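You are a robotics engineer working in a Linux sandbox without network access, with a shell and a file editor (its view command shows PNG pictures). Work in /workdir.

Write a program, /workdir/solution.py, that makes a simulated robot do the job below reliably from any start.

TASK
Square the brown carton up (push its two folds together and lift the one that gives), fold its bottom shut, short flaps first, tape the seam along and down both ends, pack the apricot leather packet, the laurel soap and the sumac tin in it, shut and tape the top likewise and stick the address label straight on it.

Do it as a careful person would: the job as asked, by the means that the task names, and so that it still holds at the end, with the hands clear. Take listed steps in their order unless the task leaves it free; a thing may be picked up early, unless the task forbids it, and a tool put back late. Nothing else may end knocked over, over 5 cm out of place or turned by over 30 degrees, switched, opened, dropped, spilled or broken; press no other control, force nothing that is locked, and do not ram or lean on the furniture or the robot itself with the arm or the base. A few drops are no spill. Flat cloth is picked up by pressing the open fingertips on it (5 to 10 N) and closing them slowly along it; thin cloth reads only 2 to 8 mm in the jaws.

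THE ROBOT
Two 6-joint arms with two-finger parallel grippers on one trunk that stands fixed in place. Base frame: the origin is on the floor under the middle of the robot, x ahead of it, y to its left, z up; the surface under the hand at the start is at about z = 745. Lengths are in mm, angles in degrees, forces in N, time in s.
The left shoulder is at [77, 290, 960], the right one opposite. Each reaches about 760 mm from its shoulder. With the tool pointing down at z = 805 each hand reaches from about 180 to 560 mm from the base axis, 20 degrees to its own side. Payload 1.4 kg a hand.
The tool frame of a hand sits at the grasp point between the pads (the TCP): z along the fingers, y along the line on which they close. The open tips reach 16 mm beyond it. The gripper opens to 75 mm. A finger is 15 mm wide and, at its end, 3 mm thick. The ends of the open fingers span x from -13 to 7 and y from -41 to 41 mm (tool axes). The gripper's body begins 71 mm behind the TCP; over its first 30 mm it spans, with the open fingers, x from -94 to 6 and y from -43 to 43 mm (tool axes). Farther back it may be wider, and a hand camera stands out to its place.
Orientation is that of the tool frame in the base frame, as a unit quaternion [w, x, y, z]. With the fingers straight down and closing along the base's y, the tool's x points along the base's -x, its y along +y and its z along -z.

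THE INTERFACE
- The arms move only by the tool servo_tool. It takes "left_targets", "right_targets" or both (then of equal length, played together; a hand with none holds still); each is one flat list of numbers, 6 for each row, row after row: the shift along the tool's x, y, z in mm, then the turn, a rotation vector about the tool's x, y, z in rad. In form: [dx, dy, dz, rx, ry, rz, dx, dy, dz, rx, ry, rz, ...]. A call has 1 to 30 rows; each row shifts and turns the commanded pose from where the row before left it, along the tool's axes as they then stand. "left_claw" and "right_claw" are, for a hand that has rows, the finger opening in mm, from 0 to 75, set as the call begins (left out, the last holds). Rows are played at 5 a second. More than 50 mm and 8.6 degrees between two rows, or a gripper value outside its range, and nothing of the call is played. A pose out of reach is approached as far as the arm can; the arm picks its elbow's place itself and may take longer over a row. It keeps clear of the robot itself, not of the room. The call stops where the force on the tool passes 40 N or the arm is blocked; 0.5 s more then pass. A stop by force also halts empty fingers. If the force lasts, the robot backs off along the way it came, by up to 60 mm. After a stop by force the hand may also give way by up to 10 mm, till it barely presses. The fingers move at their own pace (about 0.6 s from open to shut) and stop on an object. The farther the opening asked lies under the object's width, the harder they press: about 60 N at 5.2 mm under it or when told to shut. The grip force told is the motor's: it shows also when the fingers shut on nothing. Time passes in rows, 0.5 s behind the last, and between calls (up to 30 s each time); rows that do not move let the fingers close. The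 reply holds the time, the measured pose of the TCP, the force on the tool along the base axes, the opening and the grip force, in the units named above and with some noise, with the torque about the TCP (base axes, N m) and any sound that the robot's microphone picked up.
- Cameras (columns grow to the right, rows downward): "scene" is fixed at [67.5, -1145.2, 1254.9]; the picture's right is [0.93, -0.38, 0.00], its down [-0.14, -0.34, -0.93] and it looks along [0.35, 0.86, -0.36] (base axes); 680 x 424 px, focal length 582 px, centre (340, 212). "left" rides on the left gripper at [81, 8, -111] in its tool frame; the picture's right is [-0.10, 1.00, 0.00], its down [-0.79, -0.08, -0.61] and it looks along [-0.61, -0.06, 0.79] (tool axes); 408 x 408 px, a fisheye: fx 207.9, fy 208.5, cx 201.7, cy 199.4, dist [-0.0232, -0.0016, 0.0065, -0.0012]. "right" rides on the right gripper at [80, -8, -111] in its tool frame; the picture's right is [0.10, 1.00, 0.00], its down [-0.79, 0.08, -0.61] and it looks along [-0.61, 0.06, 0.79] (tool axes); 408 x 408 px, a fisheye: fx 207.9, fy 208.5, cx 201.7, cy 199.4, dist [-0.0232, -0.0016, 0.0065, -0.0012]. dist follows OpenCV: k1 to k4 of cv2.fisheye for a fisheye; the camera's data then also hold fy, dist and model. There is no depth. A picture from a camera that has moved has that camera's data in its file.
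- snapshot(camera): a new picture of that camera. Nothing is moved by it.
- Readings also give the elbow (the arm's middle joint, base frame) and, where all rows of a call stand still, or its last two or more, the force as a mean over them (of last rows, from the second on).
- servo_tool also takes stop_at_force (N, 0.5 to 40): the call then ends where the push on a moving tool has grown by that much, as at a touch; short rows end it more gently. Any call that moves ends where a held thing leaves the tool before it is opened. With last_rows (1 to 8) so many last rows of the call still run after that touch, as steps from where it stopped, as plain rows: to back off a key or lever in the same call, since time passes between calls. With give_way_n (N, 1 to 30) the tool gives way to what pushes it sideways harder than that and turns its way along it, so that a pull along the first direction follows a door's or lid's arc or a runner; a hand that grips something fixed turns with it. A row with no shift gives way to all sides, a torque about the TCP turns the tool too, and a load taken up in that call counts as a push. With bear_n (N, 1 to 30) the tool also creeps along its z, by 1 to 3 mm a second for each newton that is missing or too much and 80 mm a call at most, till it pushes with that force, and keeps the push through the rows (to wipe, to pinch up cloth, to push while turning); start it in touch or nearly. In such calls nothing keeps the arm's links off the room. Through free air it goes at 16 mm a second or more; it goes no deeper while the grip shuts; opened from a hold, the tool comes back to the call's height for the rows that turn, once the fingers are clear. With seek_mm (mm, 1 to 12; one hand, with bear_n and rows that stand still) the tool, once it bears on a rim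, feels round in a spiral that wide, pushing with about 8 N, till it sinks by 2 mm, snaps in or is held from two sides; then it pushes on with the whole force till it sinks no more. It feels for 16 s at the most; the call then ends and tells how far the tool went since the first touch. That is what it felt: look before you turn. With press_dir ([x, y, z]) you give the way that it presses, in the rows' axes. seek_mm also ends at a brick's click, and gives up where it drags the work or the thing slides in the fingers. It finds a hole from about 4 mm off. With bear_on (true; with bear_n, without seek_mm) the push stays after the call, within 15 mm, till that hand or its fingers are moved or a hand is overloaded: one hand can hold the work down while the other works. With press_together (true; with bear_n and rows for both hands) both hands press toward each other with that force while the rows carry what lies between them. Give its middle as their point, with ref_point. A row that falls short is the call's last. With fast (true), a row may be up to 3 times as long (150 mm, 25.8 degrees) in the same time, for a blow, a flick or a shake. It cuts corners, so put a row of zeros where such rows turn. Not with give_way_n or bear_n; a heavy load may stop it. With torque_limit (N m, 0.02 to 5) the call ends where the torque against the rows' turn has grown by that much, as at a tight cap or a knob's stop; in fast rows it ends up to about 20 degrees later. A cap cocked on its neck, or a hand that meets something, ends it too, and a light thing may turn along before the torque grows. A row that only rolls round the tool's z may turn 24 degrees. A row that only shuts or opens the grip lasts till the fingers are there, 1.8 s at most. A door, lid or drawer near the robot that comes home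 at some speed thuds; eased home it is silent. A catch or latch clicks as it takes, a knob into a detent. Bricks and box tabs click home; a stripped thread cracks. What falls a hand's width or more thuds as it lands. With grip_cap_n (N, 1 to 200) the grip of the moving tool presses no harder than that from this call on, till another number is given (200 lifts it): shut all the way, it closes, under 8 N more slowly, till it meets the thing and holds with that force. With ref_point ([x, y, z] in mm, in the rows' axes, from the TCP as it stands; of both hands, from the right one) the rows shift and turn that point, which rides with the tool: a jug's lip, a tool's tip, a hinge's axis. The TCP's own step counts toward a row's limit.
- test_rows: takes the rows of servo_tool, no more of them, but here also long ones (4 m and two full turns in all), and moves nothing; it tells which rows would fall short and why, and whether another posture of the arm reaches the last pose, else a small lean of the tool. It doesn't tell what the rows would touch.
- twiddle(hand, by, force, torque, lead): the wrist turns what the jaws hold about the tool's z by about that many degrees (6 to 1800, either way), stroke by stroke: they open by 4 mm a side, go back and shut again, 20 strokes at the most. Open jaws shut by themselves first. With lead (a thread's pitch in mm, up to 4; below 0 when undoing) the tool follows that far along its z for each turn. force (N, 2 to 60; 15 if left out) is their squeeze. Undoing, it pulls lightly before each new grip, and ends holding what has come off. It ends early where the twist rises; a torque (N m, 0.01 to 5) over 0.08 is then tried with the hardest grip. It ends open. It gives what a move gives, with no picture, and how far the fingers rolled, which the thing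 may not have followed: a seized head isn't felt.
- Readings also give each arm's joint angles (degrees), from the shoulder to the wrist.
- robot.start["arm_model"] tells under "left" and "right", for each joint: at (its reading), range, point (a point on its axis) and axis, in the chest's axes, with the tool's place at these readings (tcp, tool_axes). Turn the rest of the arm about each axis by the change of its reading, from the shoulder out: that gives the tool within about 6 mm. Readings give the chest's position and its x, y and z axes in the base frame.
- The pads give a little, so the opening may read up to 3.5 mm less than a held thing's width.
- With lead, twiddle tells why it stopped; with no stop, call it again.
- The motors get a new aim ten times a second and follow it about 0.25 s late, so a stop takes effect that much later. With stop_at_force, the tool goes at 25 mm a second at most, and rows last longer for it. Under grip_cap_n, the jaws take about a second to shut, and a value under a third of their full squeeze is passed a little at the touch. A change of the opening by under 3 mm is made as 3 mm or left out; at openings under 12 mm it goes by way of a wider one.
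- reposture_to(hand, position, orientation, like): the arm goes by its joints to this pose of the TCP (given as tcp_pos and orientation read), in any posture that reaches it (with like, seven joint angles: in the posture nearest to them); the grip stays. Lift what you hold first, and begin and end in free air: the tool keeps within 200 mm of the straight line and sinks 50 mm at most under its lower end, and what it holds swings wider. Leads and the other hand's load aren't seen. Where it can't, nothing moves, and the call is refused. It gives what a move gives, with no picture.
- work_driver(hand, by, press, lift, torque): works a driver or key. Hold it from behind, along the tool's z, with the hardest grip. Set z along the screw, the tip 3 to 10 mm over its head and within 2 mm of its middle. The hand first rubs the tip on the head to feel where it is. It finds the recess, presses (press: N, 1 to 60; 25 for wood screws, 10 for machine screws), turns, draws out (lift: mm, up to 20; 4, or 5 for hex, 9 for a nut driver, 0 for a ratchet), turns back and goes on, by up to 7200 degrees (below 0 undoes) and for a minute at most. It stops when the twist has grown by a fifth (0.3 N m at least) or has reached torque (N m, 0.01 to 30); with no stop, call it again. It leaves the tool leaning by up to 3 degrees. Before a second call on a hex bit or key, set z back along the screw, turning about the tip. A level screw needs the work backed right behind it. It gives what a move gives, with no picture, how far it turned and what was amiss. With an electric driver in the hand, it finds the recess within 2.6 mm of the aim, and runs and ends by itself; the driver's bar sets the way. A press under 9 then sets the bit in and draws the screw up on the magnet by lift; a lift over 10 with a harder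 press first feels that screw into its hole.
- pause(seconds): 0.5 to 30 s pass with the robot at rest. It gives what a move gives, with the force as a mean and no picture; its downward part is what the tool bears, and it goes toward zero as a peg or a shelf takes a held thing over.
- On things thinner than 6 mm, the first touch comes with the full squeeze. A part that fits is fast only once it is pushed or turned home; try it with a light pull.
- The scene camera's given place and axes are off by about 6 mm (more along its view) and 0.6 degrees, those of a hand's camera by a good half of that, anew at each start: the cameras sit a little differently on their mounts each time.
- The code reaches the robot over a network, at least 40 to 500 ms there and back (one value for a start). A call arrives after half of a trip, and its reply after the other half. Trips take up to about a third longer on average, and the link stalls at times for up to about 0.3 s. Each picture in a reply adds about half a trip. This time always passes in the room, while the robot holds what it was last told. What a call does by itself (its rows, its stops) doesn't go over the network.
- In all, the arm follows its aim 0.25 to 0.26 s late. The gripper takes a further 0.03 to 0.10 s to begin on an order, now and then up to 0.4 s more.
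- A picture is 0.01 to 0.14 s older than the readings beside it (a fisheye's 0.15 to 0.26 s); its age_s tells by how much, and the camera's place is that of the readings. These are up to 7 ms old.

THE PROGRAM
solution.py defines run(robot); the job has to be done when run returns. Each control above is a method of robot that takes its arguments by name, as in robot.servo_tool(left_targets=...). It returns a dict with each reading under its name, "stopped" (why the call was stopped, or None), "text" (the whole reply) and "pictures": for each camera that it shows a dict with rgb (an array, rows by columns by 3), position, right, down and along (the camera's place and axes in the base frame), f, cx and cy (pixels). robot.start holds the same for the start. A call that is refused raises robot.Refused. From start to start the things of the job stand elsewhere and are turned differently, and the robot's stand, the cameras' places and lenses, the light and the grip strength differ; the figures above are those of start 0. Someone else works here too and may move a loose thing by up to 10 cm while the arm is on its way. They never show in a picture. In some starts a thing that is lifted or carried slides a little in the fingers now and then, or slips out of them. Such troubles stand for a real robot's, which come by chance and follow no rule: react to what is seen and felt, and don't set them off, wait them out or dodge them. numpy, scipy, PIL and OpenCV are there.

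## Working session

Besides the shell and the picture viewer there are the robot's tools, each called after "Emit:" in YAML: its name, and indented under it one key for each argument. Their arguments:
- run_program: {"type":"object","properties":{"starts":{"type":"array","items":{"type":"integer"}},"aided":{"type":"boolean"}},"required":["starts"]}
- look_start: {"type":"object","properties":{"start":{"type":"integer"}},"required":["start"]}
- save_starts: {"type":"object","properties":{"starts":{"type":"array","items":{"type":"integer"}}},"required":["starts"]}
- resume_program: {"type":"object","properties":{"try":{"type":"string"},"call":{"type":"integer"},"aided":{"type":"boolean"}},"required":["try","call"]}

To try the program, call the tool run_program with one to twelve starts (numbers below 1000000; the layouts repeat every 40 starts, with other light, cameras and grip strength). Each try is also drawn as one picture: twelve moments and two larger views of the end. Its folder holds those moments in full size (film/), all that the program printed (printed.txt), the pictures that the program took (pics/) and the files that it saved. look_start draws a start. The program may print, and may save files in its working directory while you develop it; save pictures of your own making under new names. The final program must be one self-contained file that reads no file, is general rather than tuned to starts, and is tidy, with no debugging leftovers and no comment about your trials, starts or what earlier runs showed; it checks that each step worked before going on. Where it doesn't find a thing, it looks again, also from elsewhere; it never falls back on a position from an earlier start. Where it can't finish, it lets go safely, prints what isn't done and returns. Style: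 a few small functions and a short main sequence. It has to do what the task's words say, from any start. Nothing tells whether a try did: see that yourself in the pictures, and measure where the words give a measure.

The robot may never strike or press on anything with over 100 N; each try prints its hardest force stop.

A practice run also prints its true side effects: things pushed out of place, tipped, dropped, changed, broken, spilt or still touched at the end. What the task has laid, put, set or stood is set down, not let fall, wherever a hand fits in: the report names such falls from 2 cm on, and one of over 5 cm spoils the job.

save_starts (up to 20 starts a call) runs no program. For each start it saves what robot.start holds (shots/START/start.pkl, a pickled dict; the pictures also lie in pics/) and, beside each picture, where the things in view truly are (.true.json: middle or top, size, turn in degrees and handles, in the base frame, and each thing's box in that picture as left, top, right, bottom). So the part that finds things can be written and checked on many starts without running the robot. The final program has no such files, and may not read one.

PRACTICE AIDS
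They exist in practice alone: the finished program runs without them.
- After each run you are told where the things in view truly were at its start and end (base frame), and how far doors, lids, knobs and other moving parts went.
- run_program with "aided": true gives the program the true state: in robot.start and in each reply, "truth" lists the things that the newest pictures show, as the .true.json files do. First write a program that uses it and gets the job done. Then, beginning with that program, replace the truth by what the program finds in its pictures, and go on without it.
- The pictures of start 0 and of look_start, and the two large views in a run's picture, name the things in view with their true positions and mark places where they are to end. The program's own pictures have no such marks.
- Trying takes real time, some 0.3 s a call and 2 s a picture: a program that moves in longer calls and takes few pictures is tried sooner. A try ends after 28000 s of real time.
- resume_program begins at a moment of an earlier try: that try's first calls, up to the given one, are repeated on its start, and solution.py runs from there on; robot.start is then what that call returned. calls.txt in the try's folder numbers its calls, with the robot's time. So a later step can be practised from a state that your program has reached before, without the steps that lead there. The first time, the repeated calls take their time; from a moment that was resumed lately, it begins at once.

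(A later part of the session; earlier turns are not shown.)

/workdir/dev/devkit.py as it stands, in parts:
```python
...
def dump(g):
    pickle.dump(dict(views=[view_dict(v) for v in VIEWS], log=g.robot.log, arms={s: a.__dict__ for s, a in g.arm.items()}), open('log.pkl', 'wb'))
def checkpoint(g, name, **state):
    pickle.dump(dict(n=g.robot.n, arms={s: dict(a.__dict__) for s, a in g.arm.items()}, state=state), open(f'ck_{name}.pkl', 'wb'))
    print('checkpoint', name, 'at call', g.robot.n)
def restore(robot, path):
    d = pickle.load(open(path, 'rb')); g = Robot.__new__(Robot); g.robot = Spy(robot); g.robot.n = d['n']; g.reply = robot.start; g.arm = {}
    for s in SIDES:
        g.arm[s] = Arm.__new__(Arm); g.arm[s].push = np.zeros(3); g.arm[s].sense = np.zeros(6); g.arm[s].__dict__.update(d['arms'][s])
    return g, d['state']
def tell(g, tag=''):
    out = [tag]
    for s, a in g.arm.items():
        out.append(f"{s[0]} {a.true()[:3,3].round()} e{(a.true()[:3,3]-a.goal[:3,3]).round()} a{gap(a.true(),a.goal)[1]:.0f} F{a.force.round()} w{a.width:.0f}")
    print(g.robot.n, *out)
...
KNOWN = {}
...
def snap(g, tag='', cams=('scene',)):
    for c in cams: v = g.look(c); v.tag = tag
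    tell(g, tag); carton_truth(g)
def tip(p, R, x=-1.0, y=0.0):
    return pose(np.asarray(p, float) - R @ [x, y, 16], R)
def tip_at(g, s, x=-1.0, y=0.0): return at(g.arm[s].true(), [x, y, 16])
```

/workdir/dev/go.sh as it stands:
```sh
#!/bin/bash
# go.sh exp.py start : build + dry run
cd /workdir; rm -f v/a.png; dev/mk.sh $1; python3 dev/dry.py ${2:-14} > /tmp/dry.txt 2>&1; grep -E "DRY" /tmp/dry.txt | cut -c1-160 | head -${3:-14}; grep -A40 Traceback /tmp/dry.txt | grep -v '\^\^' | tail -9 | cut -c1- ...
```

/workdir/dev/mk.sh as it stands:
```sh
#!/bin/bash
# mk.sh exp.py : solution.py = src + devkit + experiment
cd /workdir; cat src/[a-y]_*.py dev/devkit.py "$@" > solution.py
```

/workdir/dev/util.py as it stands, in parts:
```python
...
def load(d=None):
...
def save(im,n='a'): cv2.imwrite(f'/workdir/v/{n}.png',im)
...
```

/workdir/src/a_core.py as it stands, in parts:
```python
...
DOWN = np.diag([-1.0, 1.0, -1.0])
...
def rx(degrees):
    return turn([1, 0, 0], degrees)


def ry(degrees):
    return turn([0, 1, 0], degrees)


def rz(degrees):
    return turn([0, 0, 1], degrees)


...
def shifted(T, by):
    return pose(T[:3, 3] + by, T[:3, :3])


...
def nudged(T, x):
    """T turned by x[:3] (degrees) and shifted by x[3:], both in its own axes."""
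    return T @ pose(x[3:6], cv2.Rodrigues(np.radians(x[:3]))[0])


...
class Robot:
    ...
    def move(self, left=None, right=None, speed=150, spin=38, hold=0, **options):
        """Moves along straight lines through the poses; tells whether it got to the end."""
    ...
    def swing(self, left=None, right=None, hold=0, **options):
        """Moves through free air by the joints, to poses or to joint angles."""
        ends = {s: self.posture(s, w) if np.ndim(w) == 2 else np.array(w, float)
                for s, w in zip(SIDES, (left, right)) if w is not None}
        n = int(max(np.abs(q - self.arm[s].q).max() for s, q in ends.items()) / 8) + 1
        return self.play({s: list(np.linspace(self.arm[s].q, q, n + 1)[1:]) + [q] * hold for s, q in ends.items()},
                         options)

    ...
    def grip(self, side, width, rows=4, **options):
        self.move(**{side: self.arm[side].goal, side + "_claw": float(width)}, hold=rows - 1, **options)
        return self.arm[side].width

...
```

Emit:
resume_program:
  try: "023_start14"
  call: 25
  aided: true

```text
start 14: the program ran to its end; ended at 75 s after 25 calls; force stops 0; side effects: parcel back is still touched; picture: runs/031_start14/film.png
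truly, at the start (base frame, mm): apricot leather packet middle [402.0, 390.0, 760.0], turned -170.0 degrees; brown carton inside top [446.0, -24.0, 823.0], turned -90.0 degrees; laurel soap middle [360.0, -362.0, 766.0], turned -90.0 degrees; sumac tin middle [460.0, -366.0, 763.0], turned -94.0 degrees; address label middle [427.0, 255.0, 825.0], turned -170.0 degrees; brown carton back bottom flap middle [402.0, -174.0, 756.0], turned to 0.0 degrees (shut 90.0, open 0.0); brown carton right bottom flap middle [406.0, -209.0, 749.0], turned to -0.0 degrees (shut 90.0, open 0.0); brown carton left bottom flap middle [406.0, 11.0, 753.0], turned to 0.0 degrees (shut 90.0, open 0.0); label feeder middle [433.0, 222.0, 787.0], turned -170.0 degrees; brown carton front bottom flap middle [402.0, -24.0, 747.0], turned to 0.0 degrees (shut 90.0, open 0.0); brown carton back wall middle [496.0, -173.0, 756.0], turned to 178.0 degrees (shut 90.0, open 0.0); brown carton right wall middle [496.0, -209.0, 749.0], turned to 2.0 degrees (shut 90.0, open 0.0); brown carton left wall middle [495.0, 12.0, 753.0], turned to 2.0 degrees (shut 90.0, open 0.0); label tray middle [420.0, 297.0, 751.0], turned -170.0 degrees; brown carton back top flap middle [590.0, -173.0, 756.0], turned to 0.0 degrees (shut 90.0, open 0.0); brown carton right top flap middle [586.0, -208.0, 749.0], turned to -0.0 degrees (shut 90.0, open 0.0)
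truly, at the end (base frame, mm): brown carton middle [499.0, -24.0, 747.0], turned -89.0 degrees; apricot leather packet middle [402.0, 390.0, 760.0], turned -170.0 degrees; brown carton inside top [449.0, -25.0, 823.0], turned -89.0 degrees; laurel soap middle [360.0, -362.0, 766.0], turned -90.0 degrees; sumac tin middle [460.0, -366.0, 763.0], turned -94.0 degrees; address label middle [427.0, 255.0, 825.0], turned -170.0 degrees; brown carton back wall middle [502.0, -174.0, 756.0], turned to 178.0 degrees (shut 90.0, open 0.0); brown carton back bottom flap middle [413.0, -176.0, 774.0], turned to -28.9 degrees (shut 90.0, open 0.0); brown carton left wall middle [498.0, 11.0, 753.0], turned to 2.0 degrees (shut 90.0, open 0.0); brown carton front bottom flap middle [405.0, -26.0, 747.0], turned to 0.0 degrees (shut 90.0, open 0.0); brown carton right wall middle [503.0, -209.0, 749.0], turned to 2.0 degrees (shut 90.0, open 0.0); brown carton right bottom flap middle [413.0, -211.0, 749.0], turned to -0.0 degrees (shut 90.0, open 0.0); brown carton front top flap middle [593.0, -22.0, 747.0], turned to 0.0 degrees (shut 90.0, open 0.0); brown carton left bottom flap middle [408.0, 9.0, 753.0], turned to 0.0 degrees (shut 90.0, open 0.0); brown carton back top flap middle [596.0, -171.0, 756.0], turned to 0.0 degrees (shut 90.0, open 0.0); brown carton left top flap middle [588.0, 13.0, 753.0], turned to 0.0 degrees (shut 90.0, open 0.0)
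truly, parts that move: brown carton back bottom flap turns from 90 (shut) to 0 (open) degrees: 0 at the start, -61 to 0 on the way, -28.9 at the end; brown carton right bottom flap turns from 90 (shut) to 0 (open) degrees: -0 at the start, -0 to -0 on the way, -0 at the end; brown carton left bottom flap turns from 90 (shut) to 0 (open) degrees: 0 at the start, 0 to 0 on the way, 0 at the end; brown carton front bottom flap turns from 90 (shut) to 0 (open) degrees: 0 at the start, 0 to 0 on the way, 0 at the end; brown carton back wall turns from 90 (shut) to 0 (open) degrees: 178 at the start, 178 to 178 on the way, 178 at the end; brown carton right wall turns from 90 (shut) to 0 (open) degrees: 2 at the start, 2 to 2 on the way, 2 at the end; brown carton left wall turns from 90 (shut) to 0 (open) degrees: 2 at the start, 2 to 2 on the way, 2 at the end; brown carton back top flap turns from 90 (shut) to 0 (open) degrees: 0 at the start, 0 to 0 on the way, 0 at the end
28  l [ 474. -100.  769.] e[ 0. -1.  2.] a0 F[-5.  5.  2.] w50 r [ 332. -156.  767.] e[1. 1. 3.] a0 F[-3. -2.  6.] w28
z0 3.055746783153495
30  l [470. -98. 762.] e[-4.  0. -5.] a1 F[-0.  0. 23.] w50 r [ 331. -156.  768.] e[-1.  1. -0.] a0 F[ 1. -1.  4.] w28
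34 in l [470. -98. 762.] e[-4.  0. -5.] a1 F[-0.  1. 22.] w50 r [ 351. -157.  772.] e[ 0. -0. -2.] a1 F[-6.  0.  1.] w28
     B178 Bb-1 Bt0 C[496 -24 747]y-90t0 Fb0 Ft0 L2 Lb0 Lt0 R2 Rb-0
37 pinch l [ 473. -100.  763.] e[-1. -1. -4.] a0 F[-1.  2. 23.] w50 r [ 348. -158.  776.] e[5. 0. 6.] a4 F[-7. -3. -4.] w7
     B178 Bb-10 Bt0 C[498 -24 747]y-89t0 Fb0 Ft0 L2 Lb0 Lt0 R2 Rb-0
checkpoint pinch at call 37
39 15 l [ 473. -100.  763.] e[-1. -1. -4.] a1 F[-2.  2. 23.] w50 r [ 352. -158.  790.] e[7. 1. 9.] a5 F[-3. -1. -2.] w5
     B178 Bb-22 Bt0 C[498 -24 747]y-89t0 Fb0 Ft0 L2 Lb0 Lt0 R2 Rb-0
41 25 l [ 474. -100.  763.] e[-0. -1. -4.] a1 F[-0.  2. 22.] w50 r [ 358. -158.  801.] e[8. 0. 9.] a5 F[-3. -1. -3.] w4
     B178 Bb-32 Bt0 C[498 -24 747]y-89t0 Fb0 Ft0 L2 Lb0 Lt0 R2 Rb-0
43 35 l [ 474. -100.  763.] e[ 0. -1. -4.] a1 F[-1.  2. 22.] w50 r [ 364. -159.  809.] e[ 9. -1.  6.] a6 F[ 1. -0. -7.] w3
     B178 Bb-39 Bt0 C[498 -24 747]y-89t0 Fb0 Ft0 L2 Lb0 Lt0 R2 Rb-0
45 45 l [ 474. -100.  763.] e[ 0. -1. -4.] a1 F[-0.  1. 22.] w50 r [ 372. -160.  816.] e[ 8. -1.  4.] a6 F[-0.  0. -8.] w4
     B178 Bb-46 Bt0 C[498 -24 747]y-89t0 Fb0 Ft0 L2 Lb0 Lt0 R2 Rb-0
47 60 l [ 475. -100.  763.] e[ 1. -1. -4.] a1 F[-2.  2. 22.] w50 r [ 390. -159.  829.] e[ 9. -2.  4.] a6 F[-3. -0. -6.] w4
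     B178 Bb-61 Bt0 C[499 -24 747]y-89t0 Fb0 Ft0 L2 Lb0 Lt0 R2 Rb-0
checkpoint bent at call 47
50 free l [ 475. -100.  764.] e[ 1. -1. -4.] a1 F[-2.  2. 23.] w50 r [ 365. -161.  850.] e[-2. -0. -0.] a0 F[-3. -2. -1.] w10
     B178 Bb-29 Bt0 C[499 -24 747]y-89t0 Fb0 Ft0 L2 Lb0 Lt0 R2 Rb-0
```

```bash
cd /workdir
cat > dev/e16.py <<'E'
def run(robot):
    g, st = restore(robot, '/workdir/runs/023_start14/ck_survey.pkl')
    H = ('scene',)
    try:
        C = np.array([476, -32, 741.])
        P = lambda u, v, z: C + [v, -u, z]
        RL, RR = rx(-15) @ DOWN, rx(20) @ DOWN
        L = lambda u, z, R=RL: tip(P(u, -5, z), R, -1, -3)
        Rt = lambda u, z, R=RR: tip(P(u, -5, z), R, -1, 3)
        g.swing(left=L(-125, 110), right=Rt(275, 110), left_claw=0, right_claw=0)
        g.move(left=L(-122, 20), right=Rt(272, 20))
        g.move(left=L(-122, 0), right=Rt(272, 0), speed=30)
        g.move(left=L(-122, 0), right=Rt(272, 0), left_push=[0, 0, -2], right_push=[0, 0, -2], hold=1); tell(g)
        zl, zr = tip_at(g, 'left', -1, -3)[2] - 741, tip_at(g, 'right', -1, 3)[2] - 741; print(zl, zr)
        g.move(left=L(-120, zl + 2), right=Rt(270, zr + 6.8), left_push=[0, 0, 0], right_push=[0, 0, 0], speed=15); tell(g)
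        g.move(left=L(-110, zl + 2), right=Rt(260, zr + 6.8), speed=10); snap(g, 'near', ('scene', 'left', 'right'))
        checkpoint(g, 'near', C=C, zl=zl, zr=zr)
        for F, up in ((8, 0), (15, 0), (15, 8), (22, 8)):
            g.move(left=L(-110, zl + 2), right=Rt(260, zr + 6.8 + up), left_push=[0, -F, -1], right_push=[0, F, up / 8], speed=10, hold=3); snap(g, (F, up), H)
            if KNOWN['brown carton left wall']['now'] > 6: break
    finally: dump(g)
E
dev/go.sh dev/e16.py 14
```

```text
built
```

Emit:
resume_program:
  try: "023_start14"
  call: 25
  aided: true

```text
start 14: the program ran to its end; ended at 63 s after 17 calls; force stops 0; side effects: parcel is still touched; parcel right is still touched; parcel left is still touched; picture: runs/032_start14/film.png
truly, at the start (base frame, mm): apricot leather packet middle [402.0, 390.0, 760.0], turned -170.0 degrees; brown carton inside top [446.0, -24.0, 823.0], turned -90.0 degrees; laurel soap middle [360.0, -362.0, 766.0], turned -90.0 degrees; sumac tin middle [460.0, -366.0, 763.0], turned -94.0 degrees; address label middle [427.0, 255.0, 825.0], turned -170.0 degrees; brown carton back bottom flap middle [402.0, -174.0, 756.0], turned to 0.0 degrees (shut 90.0, open 0.0); brown carton right bottom flap middle [406.0, -209.0, 749.0], turned to -0.0 degrees (shut 90.0, open 0.0); brown carton left bottom flap middle [406.0, 11.0, 753.0], turned to 0.0 degrees (shut 90.0, open 0.0); label feeder middle [433.0, 222.0, 787.0], turned -170.0 degrees; brown carton front bottom flap middle [402.0, -24.0, 747.0], turned to 0.0 degrees (shut 90.0, open 0.0); brown carton back wall middle [496.0, -173.0, 756.0], turned to 178.0 degrees (shut 90.0, open 0.0); brown carton right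 wall middle [496.0, -209.0, 749.0], turned to 2.0 degrees (shut 90.0, open 0.0); brown carton left wall middle [495.0, 12.0, 753.0], turned to 2.0 degrees (shut 90.0, open 0.0); label tray middle [420.0, 297.0, 751.0], turned -170.0 degrees; brown carton back top flap middle [590.0, -173.0, 756.0], turned to 0.0 degrees (shut 90.0, open 0.0); brown carton right top flap middle [586.0, -208.0, 749.0], turned to -0.0 degrees (shut 90.0, open 0.0)
truly, at the end (base frame, mm): brown carton middle [486.0, -19.0, 752.0], turned -82.0 degrees; apricot leather packet middle [402.0, 390.0, 760.0], turned -170.0 degrees; brown carton inside top [437.0, -23.0, 829.0], turned -82.0 degrees; laurel soap middle [360.0, -362.0, 766.0], turned -90.0 degrees; sumac tin middle [460.0, -366.0, 763.0], turned -94.0 degrees; address label middle [427.0, 255.0, 825.0], turned -170.0 degrees; brown carton left wall middle [482.0, 16.0, 757.0], turned to 2.0 degrees (shut 90.0, open 0.0); brown carton right wall middle [511.0, -203.0, 763.0], turned to 2.0 degrees (shut 90.0, open 0.0); brown carton left bottom flap middle [393.0, 4.0, 758.0], turned to 0.0 degrees (shut 90.0, open 0.0); brown carton right bottom flap middle [422.0, -214.0, 763.0], turned to -0.0 degrees (shut 90.0, open 0.0); brown carton back wall middle [507.0, -167.0, 768.0], turned to 178.0 degrees (shut 90.0, open 0.0); label feeder middle [433.0, 222.0, 787.0], turned -170.0 degrees; brown carton left top flap middle [571.0, 28.0, 756.0], turned to 0.0 degrees (shut 90.0, open 0.0); brown carton front bottom flap middle [393.0, -32.0, 753.0], turned to 0.0 degrees (shut 90.0, open 0.0); brown carton back bottom flap middle [414.0, -180.0, 768.0], turned to 0.0 degrees (shut 90.0, open 0.0); brown carton back top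 flap middle [600.0, -155.0, 767.0], turned to 0.0 degrees (shut 90.0, open 0.0)
truly, parts that move: brown carton back bottom flap turns from 90 (shut) to 0 (open) degrees: 0 at the start, 0 to 0 on the way, 0 at the end; brown carton right bottom flap turns from 90 (shut) to 0 (open) degrees: -0 at the start, -0 to -0 on the way, -0 at the end; brown carton left bottom flap turns from 90 (shut) to 0 (open) degrees: 0 at the start, 0 to 0 on the way, 0 at the end; brown carton front bottom flap turns from 90 (shut) to 0 (open) degrees: 0 at the start, 0 to 0 on the way, 0 at the end; brown carton back wall turns from 90 (shut) to 0 (open) degrees: 178 at the start, 178 to 178 on the way, 178 at the end; brown carton right wall turns from 90 (shut) to 0 (open) degrees: 2 at the start, 2 to 2 on the way, 2 at the end; brown carton left wall turns from 90 (shut) to 0 (open) degrees: 2 at the start, 2 to 2 on the way, 2 at the end; brown carton back top flap turns from 90 (shut) to 0 (open) degrees: 0 at the start, 0 to 0 on the way, 0 at the end
29  l [470.  97. 756.] e[-0.  0.  1.] a0 F[ 4. -1.  4.] w0 r [ 468. -310.  753.] e[-2.  2. -2.] a0 F[1. 0. 3.] w0
0.8174598590163669 -2.1250173946516497
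30  l [470.  95. 760.] e[-0.  0.  1.] a0 F[-3.  1. -0.] w0 r [ 465. -308.  757.] e[-5.  3. -3.] a1 F[-0. -1. -1.] w0
34 near l [468.  87. 759.] e[-2.  1.  0.] a0 F[-2.  1.  0.] w0 r [ 468. -299.  757.] e[-2.  1. -2.] a1 F[ 1. -1. -1.] w0
     B178 Bb0 C[496 -23 747]y-90t0 Fb0 L2 Lb0 Lt0 R2 Rb-0 Rt-0
checkpoint near at call 34
36 (8, 0) l [466.  82. 760.] e[-4. -3.  1.] a1 F[0. 6. 1.] w0 r [ 470. -295.  758.] e[ 0.  6. -2.] a1 F[ 2. -7. -1.] w0
     B178 Bb0 C[495 -22 747]y-89t0 Fb0 L2 Lb0 Lt0 R2 Rb-0 Rt-0
38 (15, 0) l [458.  81. 762.] e[-12.  -4.   3.] a3 F[ 7. 11. -0.] w0 r [ 473. -290.  760.] e[ 3. 10.  0.] a2 F[ -2. -12.  -1.] w0
     B178 Bb0 Bt0 C[490 -20 747]y-87t0 Fb0 L2 Lb0 Lt0 R2 Rb-0
40 (15, 8) l [457.  81. 761.] e[-13.  -4.   3.] a3 F[-1. 13.  1.] w0 r [ 476. -290.  768.] e[ 6. 10.  1.] a2 F[  1. -13.  -1.] w0
     B178 Bb0 Bt0 C[491 -20 750]y-87t2 Fb0 L2 Lb0 Lt0 R2 Rb-0
42 (22, 8) l [446.  78. 763.] e[-24.  -7.   4.] a6 F[ 3. 19. -2.] w0 r [ 489. -286.  774.] e[19. 14.  6.] a6 F[ -5. -16.   0.] w0
     B178 Bb0 Bt0 C[486 -19 752]y-82t3 Fb0 L2 Lb0 Lt0 R2 Rb-0
```

```bash
cd /workdir/dev; python3 -c "
from util import *
V,_,_=load()
ims=[cv2.resize(v.rgb[100:260,120:290,::-1],None,fx=3,fy=3,interpolation=cv2.INTER_CUBIC) for v in V[1:3]]
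ims.append(cv2.resize(V[-1].rgb[170:330,240:480,::-1],None,fx=3,fy=3,interpolation=cv2.INTER_CUBIC))
save(np.hstack(ims))
"
```

```text
(no output)
```

View /workdir/v/a.png

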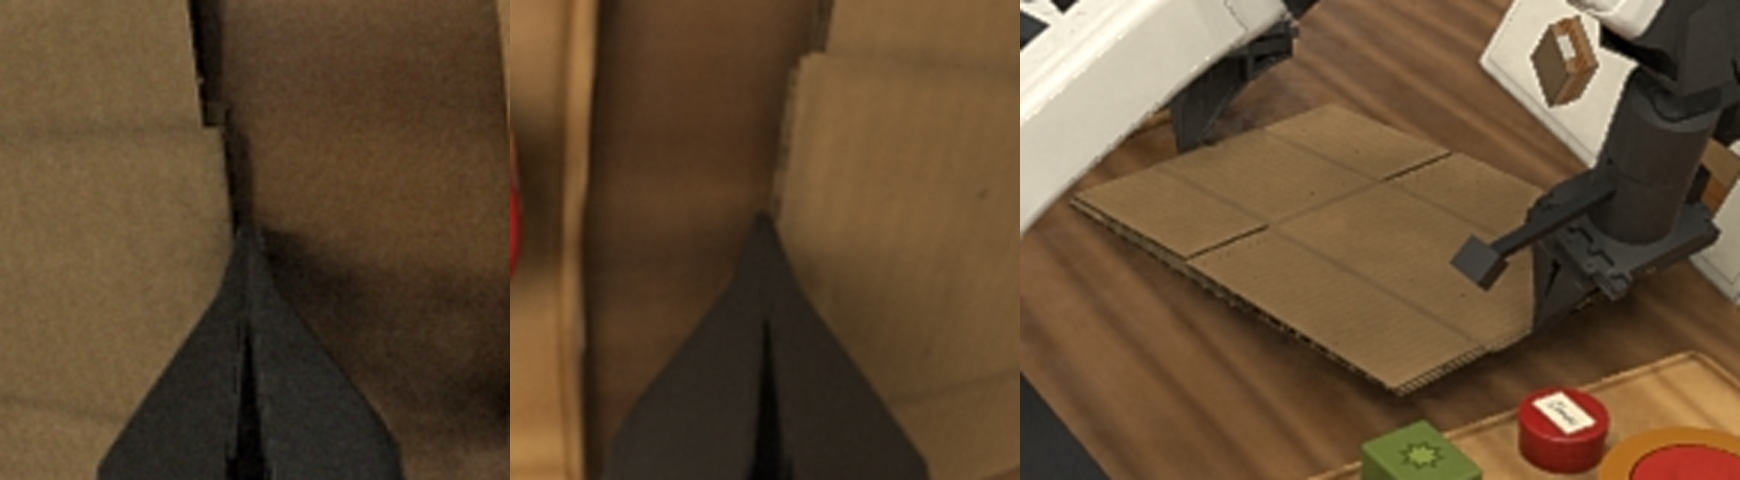

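```bash
cd /workdir
cat > dev/e17.py <<'E'
def run(robot):
    g, st = restore(robot, '/workdir/runs/031_start14/ck_bent.pkl'); C = st['C'] + [2, 0, 0]; z0 = st['z0']
    H = ('scene', 'right')
    try:
        P = lambda u, v, z: C + [v, -u, z]
        RR = rz(5) @ ry(-46) @ rz(-90) @ DOWN
        r = np.radians(44)
        G = lambda d, u=125: tip(P(u, -55.5 - d * np.cos(r), z0 + 9 + d * np.sin(r)), RR)
        g.move(right=G(68), right_push=[0, 0, 0], speed=20); tell(g)
        g.grip('right', 14); g.move(right=G(40), speed=30); g.grip('right', 0); snap(g, 'deep', H)
        RL = rx(-25) @ ry(-10) @ DOWN
        g.move(left=shifted(g.arm['left'].goal, [0, 0, 30]), left_push=[0, 0, 0], left_claw=0)
        g.move(left=tip(P(-104, -40, 40), RL)); g.move(left=tip(P(-104, -40, 9), RL), speed=40); g.move(left=tip(P(-104, -40, 9), RL), left_push=[0, 0, -6]); tell(g)
        checkpoint(g, 'deep', C=C, z0=z0)
        for th in (15, 30, 50):
            a = np.radians(th)
            g.move(right=shifted(G(40), [0, 150 * (1 - np.cos(a)), 150 * np.sin(a) - 5]), right_push=[0, 2 * np.sin(a), 2 * np.cos(a)], speed=30); snap(g, th, H[:1])
        checkpoint(g, 'open50', C=C, z0=z0)
        g.move(right=shifted(G(40), [0, 7, 45]), right_push=[0, 0, 0], speed=40); snap(g, 'back', H[:1])
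        g.grip('right', 30); g.move(right=nudged(g.arm['right'].goal, [0, 0, 0, 0, 0, -50]), speed=50, hold=3); snap(g, 'free', H[:1])
        checkpoint(g, 'free', C=C, z0=z0)
    finally: dump(g)
E
dev/go.sh dev/e17.py 14
```

```text
built
```

```bash
cd /workdir; ls; ls dev src runs
```

```text
dev
pics
runs
shots
solution.py
src
start0
v
dev:
ba0.py
ba1.py
ba2.py
ba3.py
ba4.py
base.py
cam.py
devkit.py
dry.py
e1.py
e10.py
e11.py
e12.py
e13.py
e14.py
e15.py
e16.py
e17.py
e2.py
e3.py
e4.py
e5.py
e6.py
e7.py
e8.py
e9.py
fit0.py
fit1.py
fit2.py
fr.py
gen1.py
go.sh
k.py
k1.py
kin.py
mk.sh
ov.py
ov2.py
rig0.py
t1.py
t2.py
tri.py
tri2.py
util.py

runs:
002_start1
004_start0
005_start0
005_start6
006_start0
007_start18
008_start18
009_start18
010_start18
011_start18
012_start18
013_start18
014_start18
015_start18
016_start18
017_start18
018_start18
019_start18
020_start18
021_start18
022_start18
023_start14
024_start14
025_start14
026_start14
027_start14
028_start14
029_start14
030_start14
031_start14
032_start14

src:
a_core.py
b_survey.py
```

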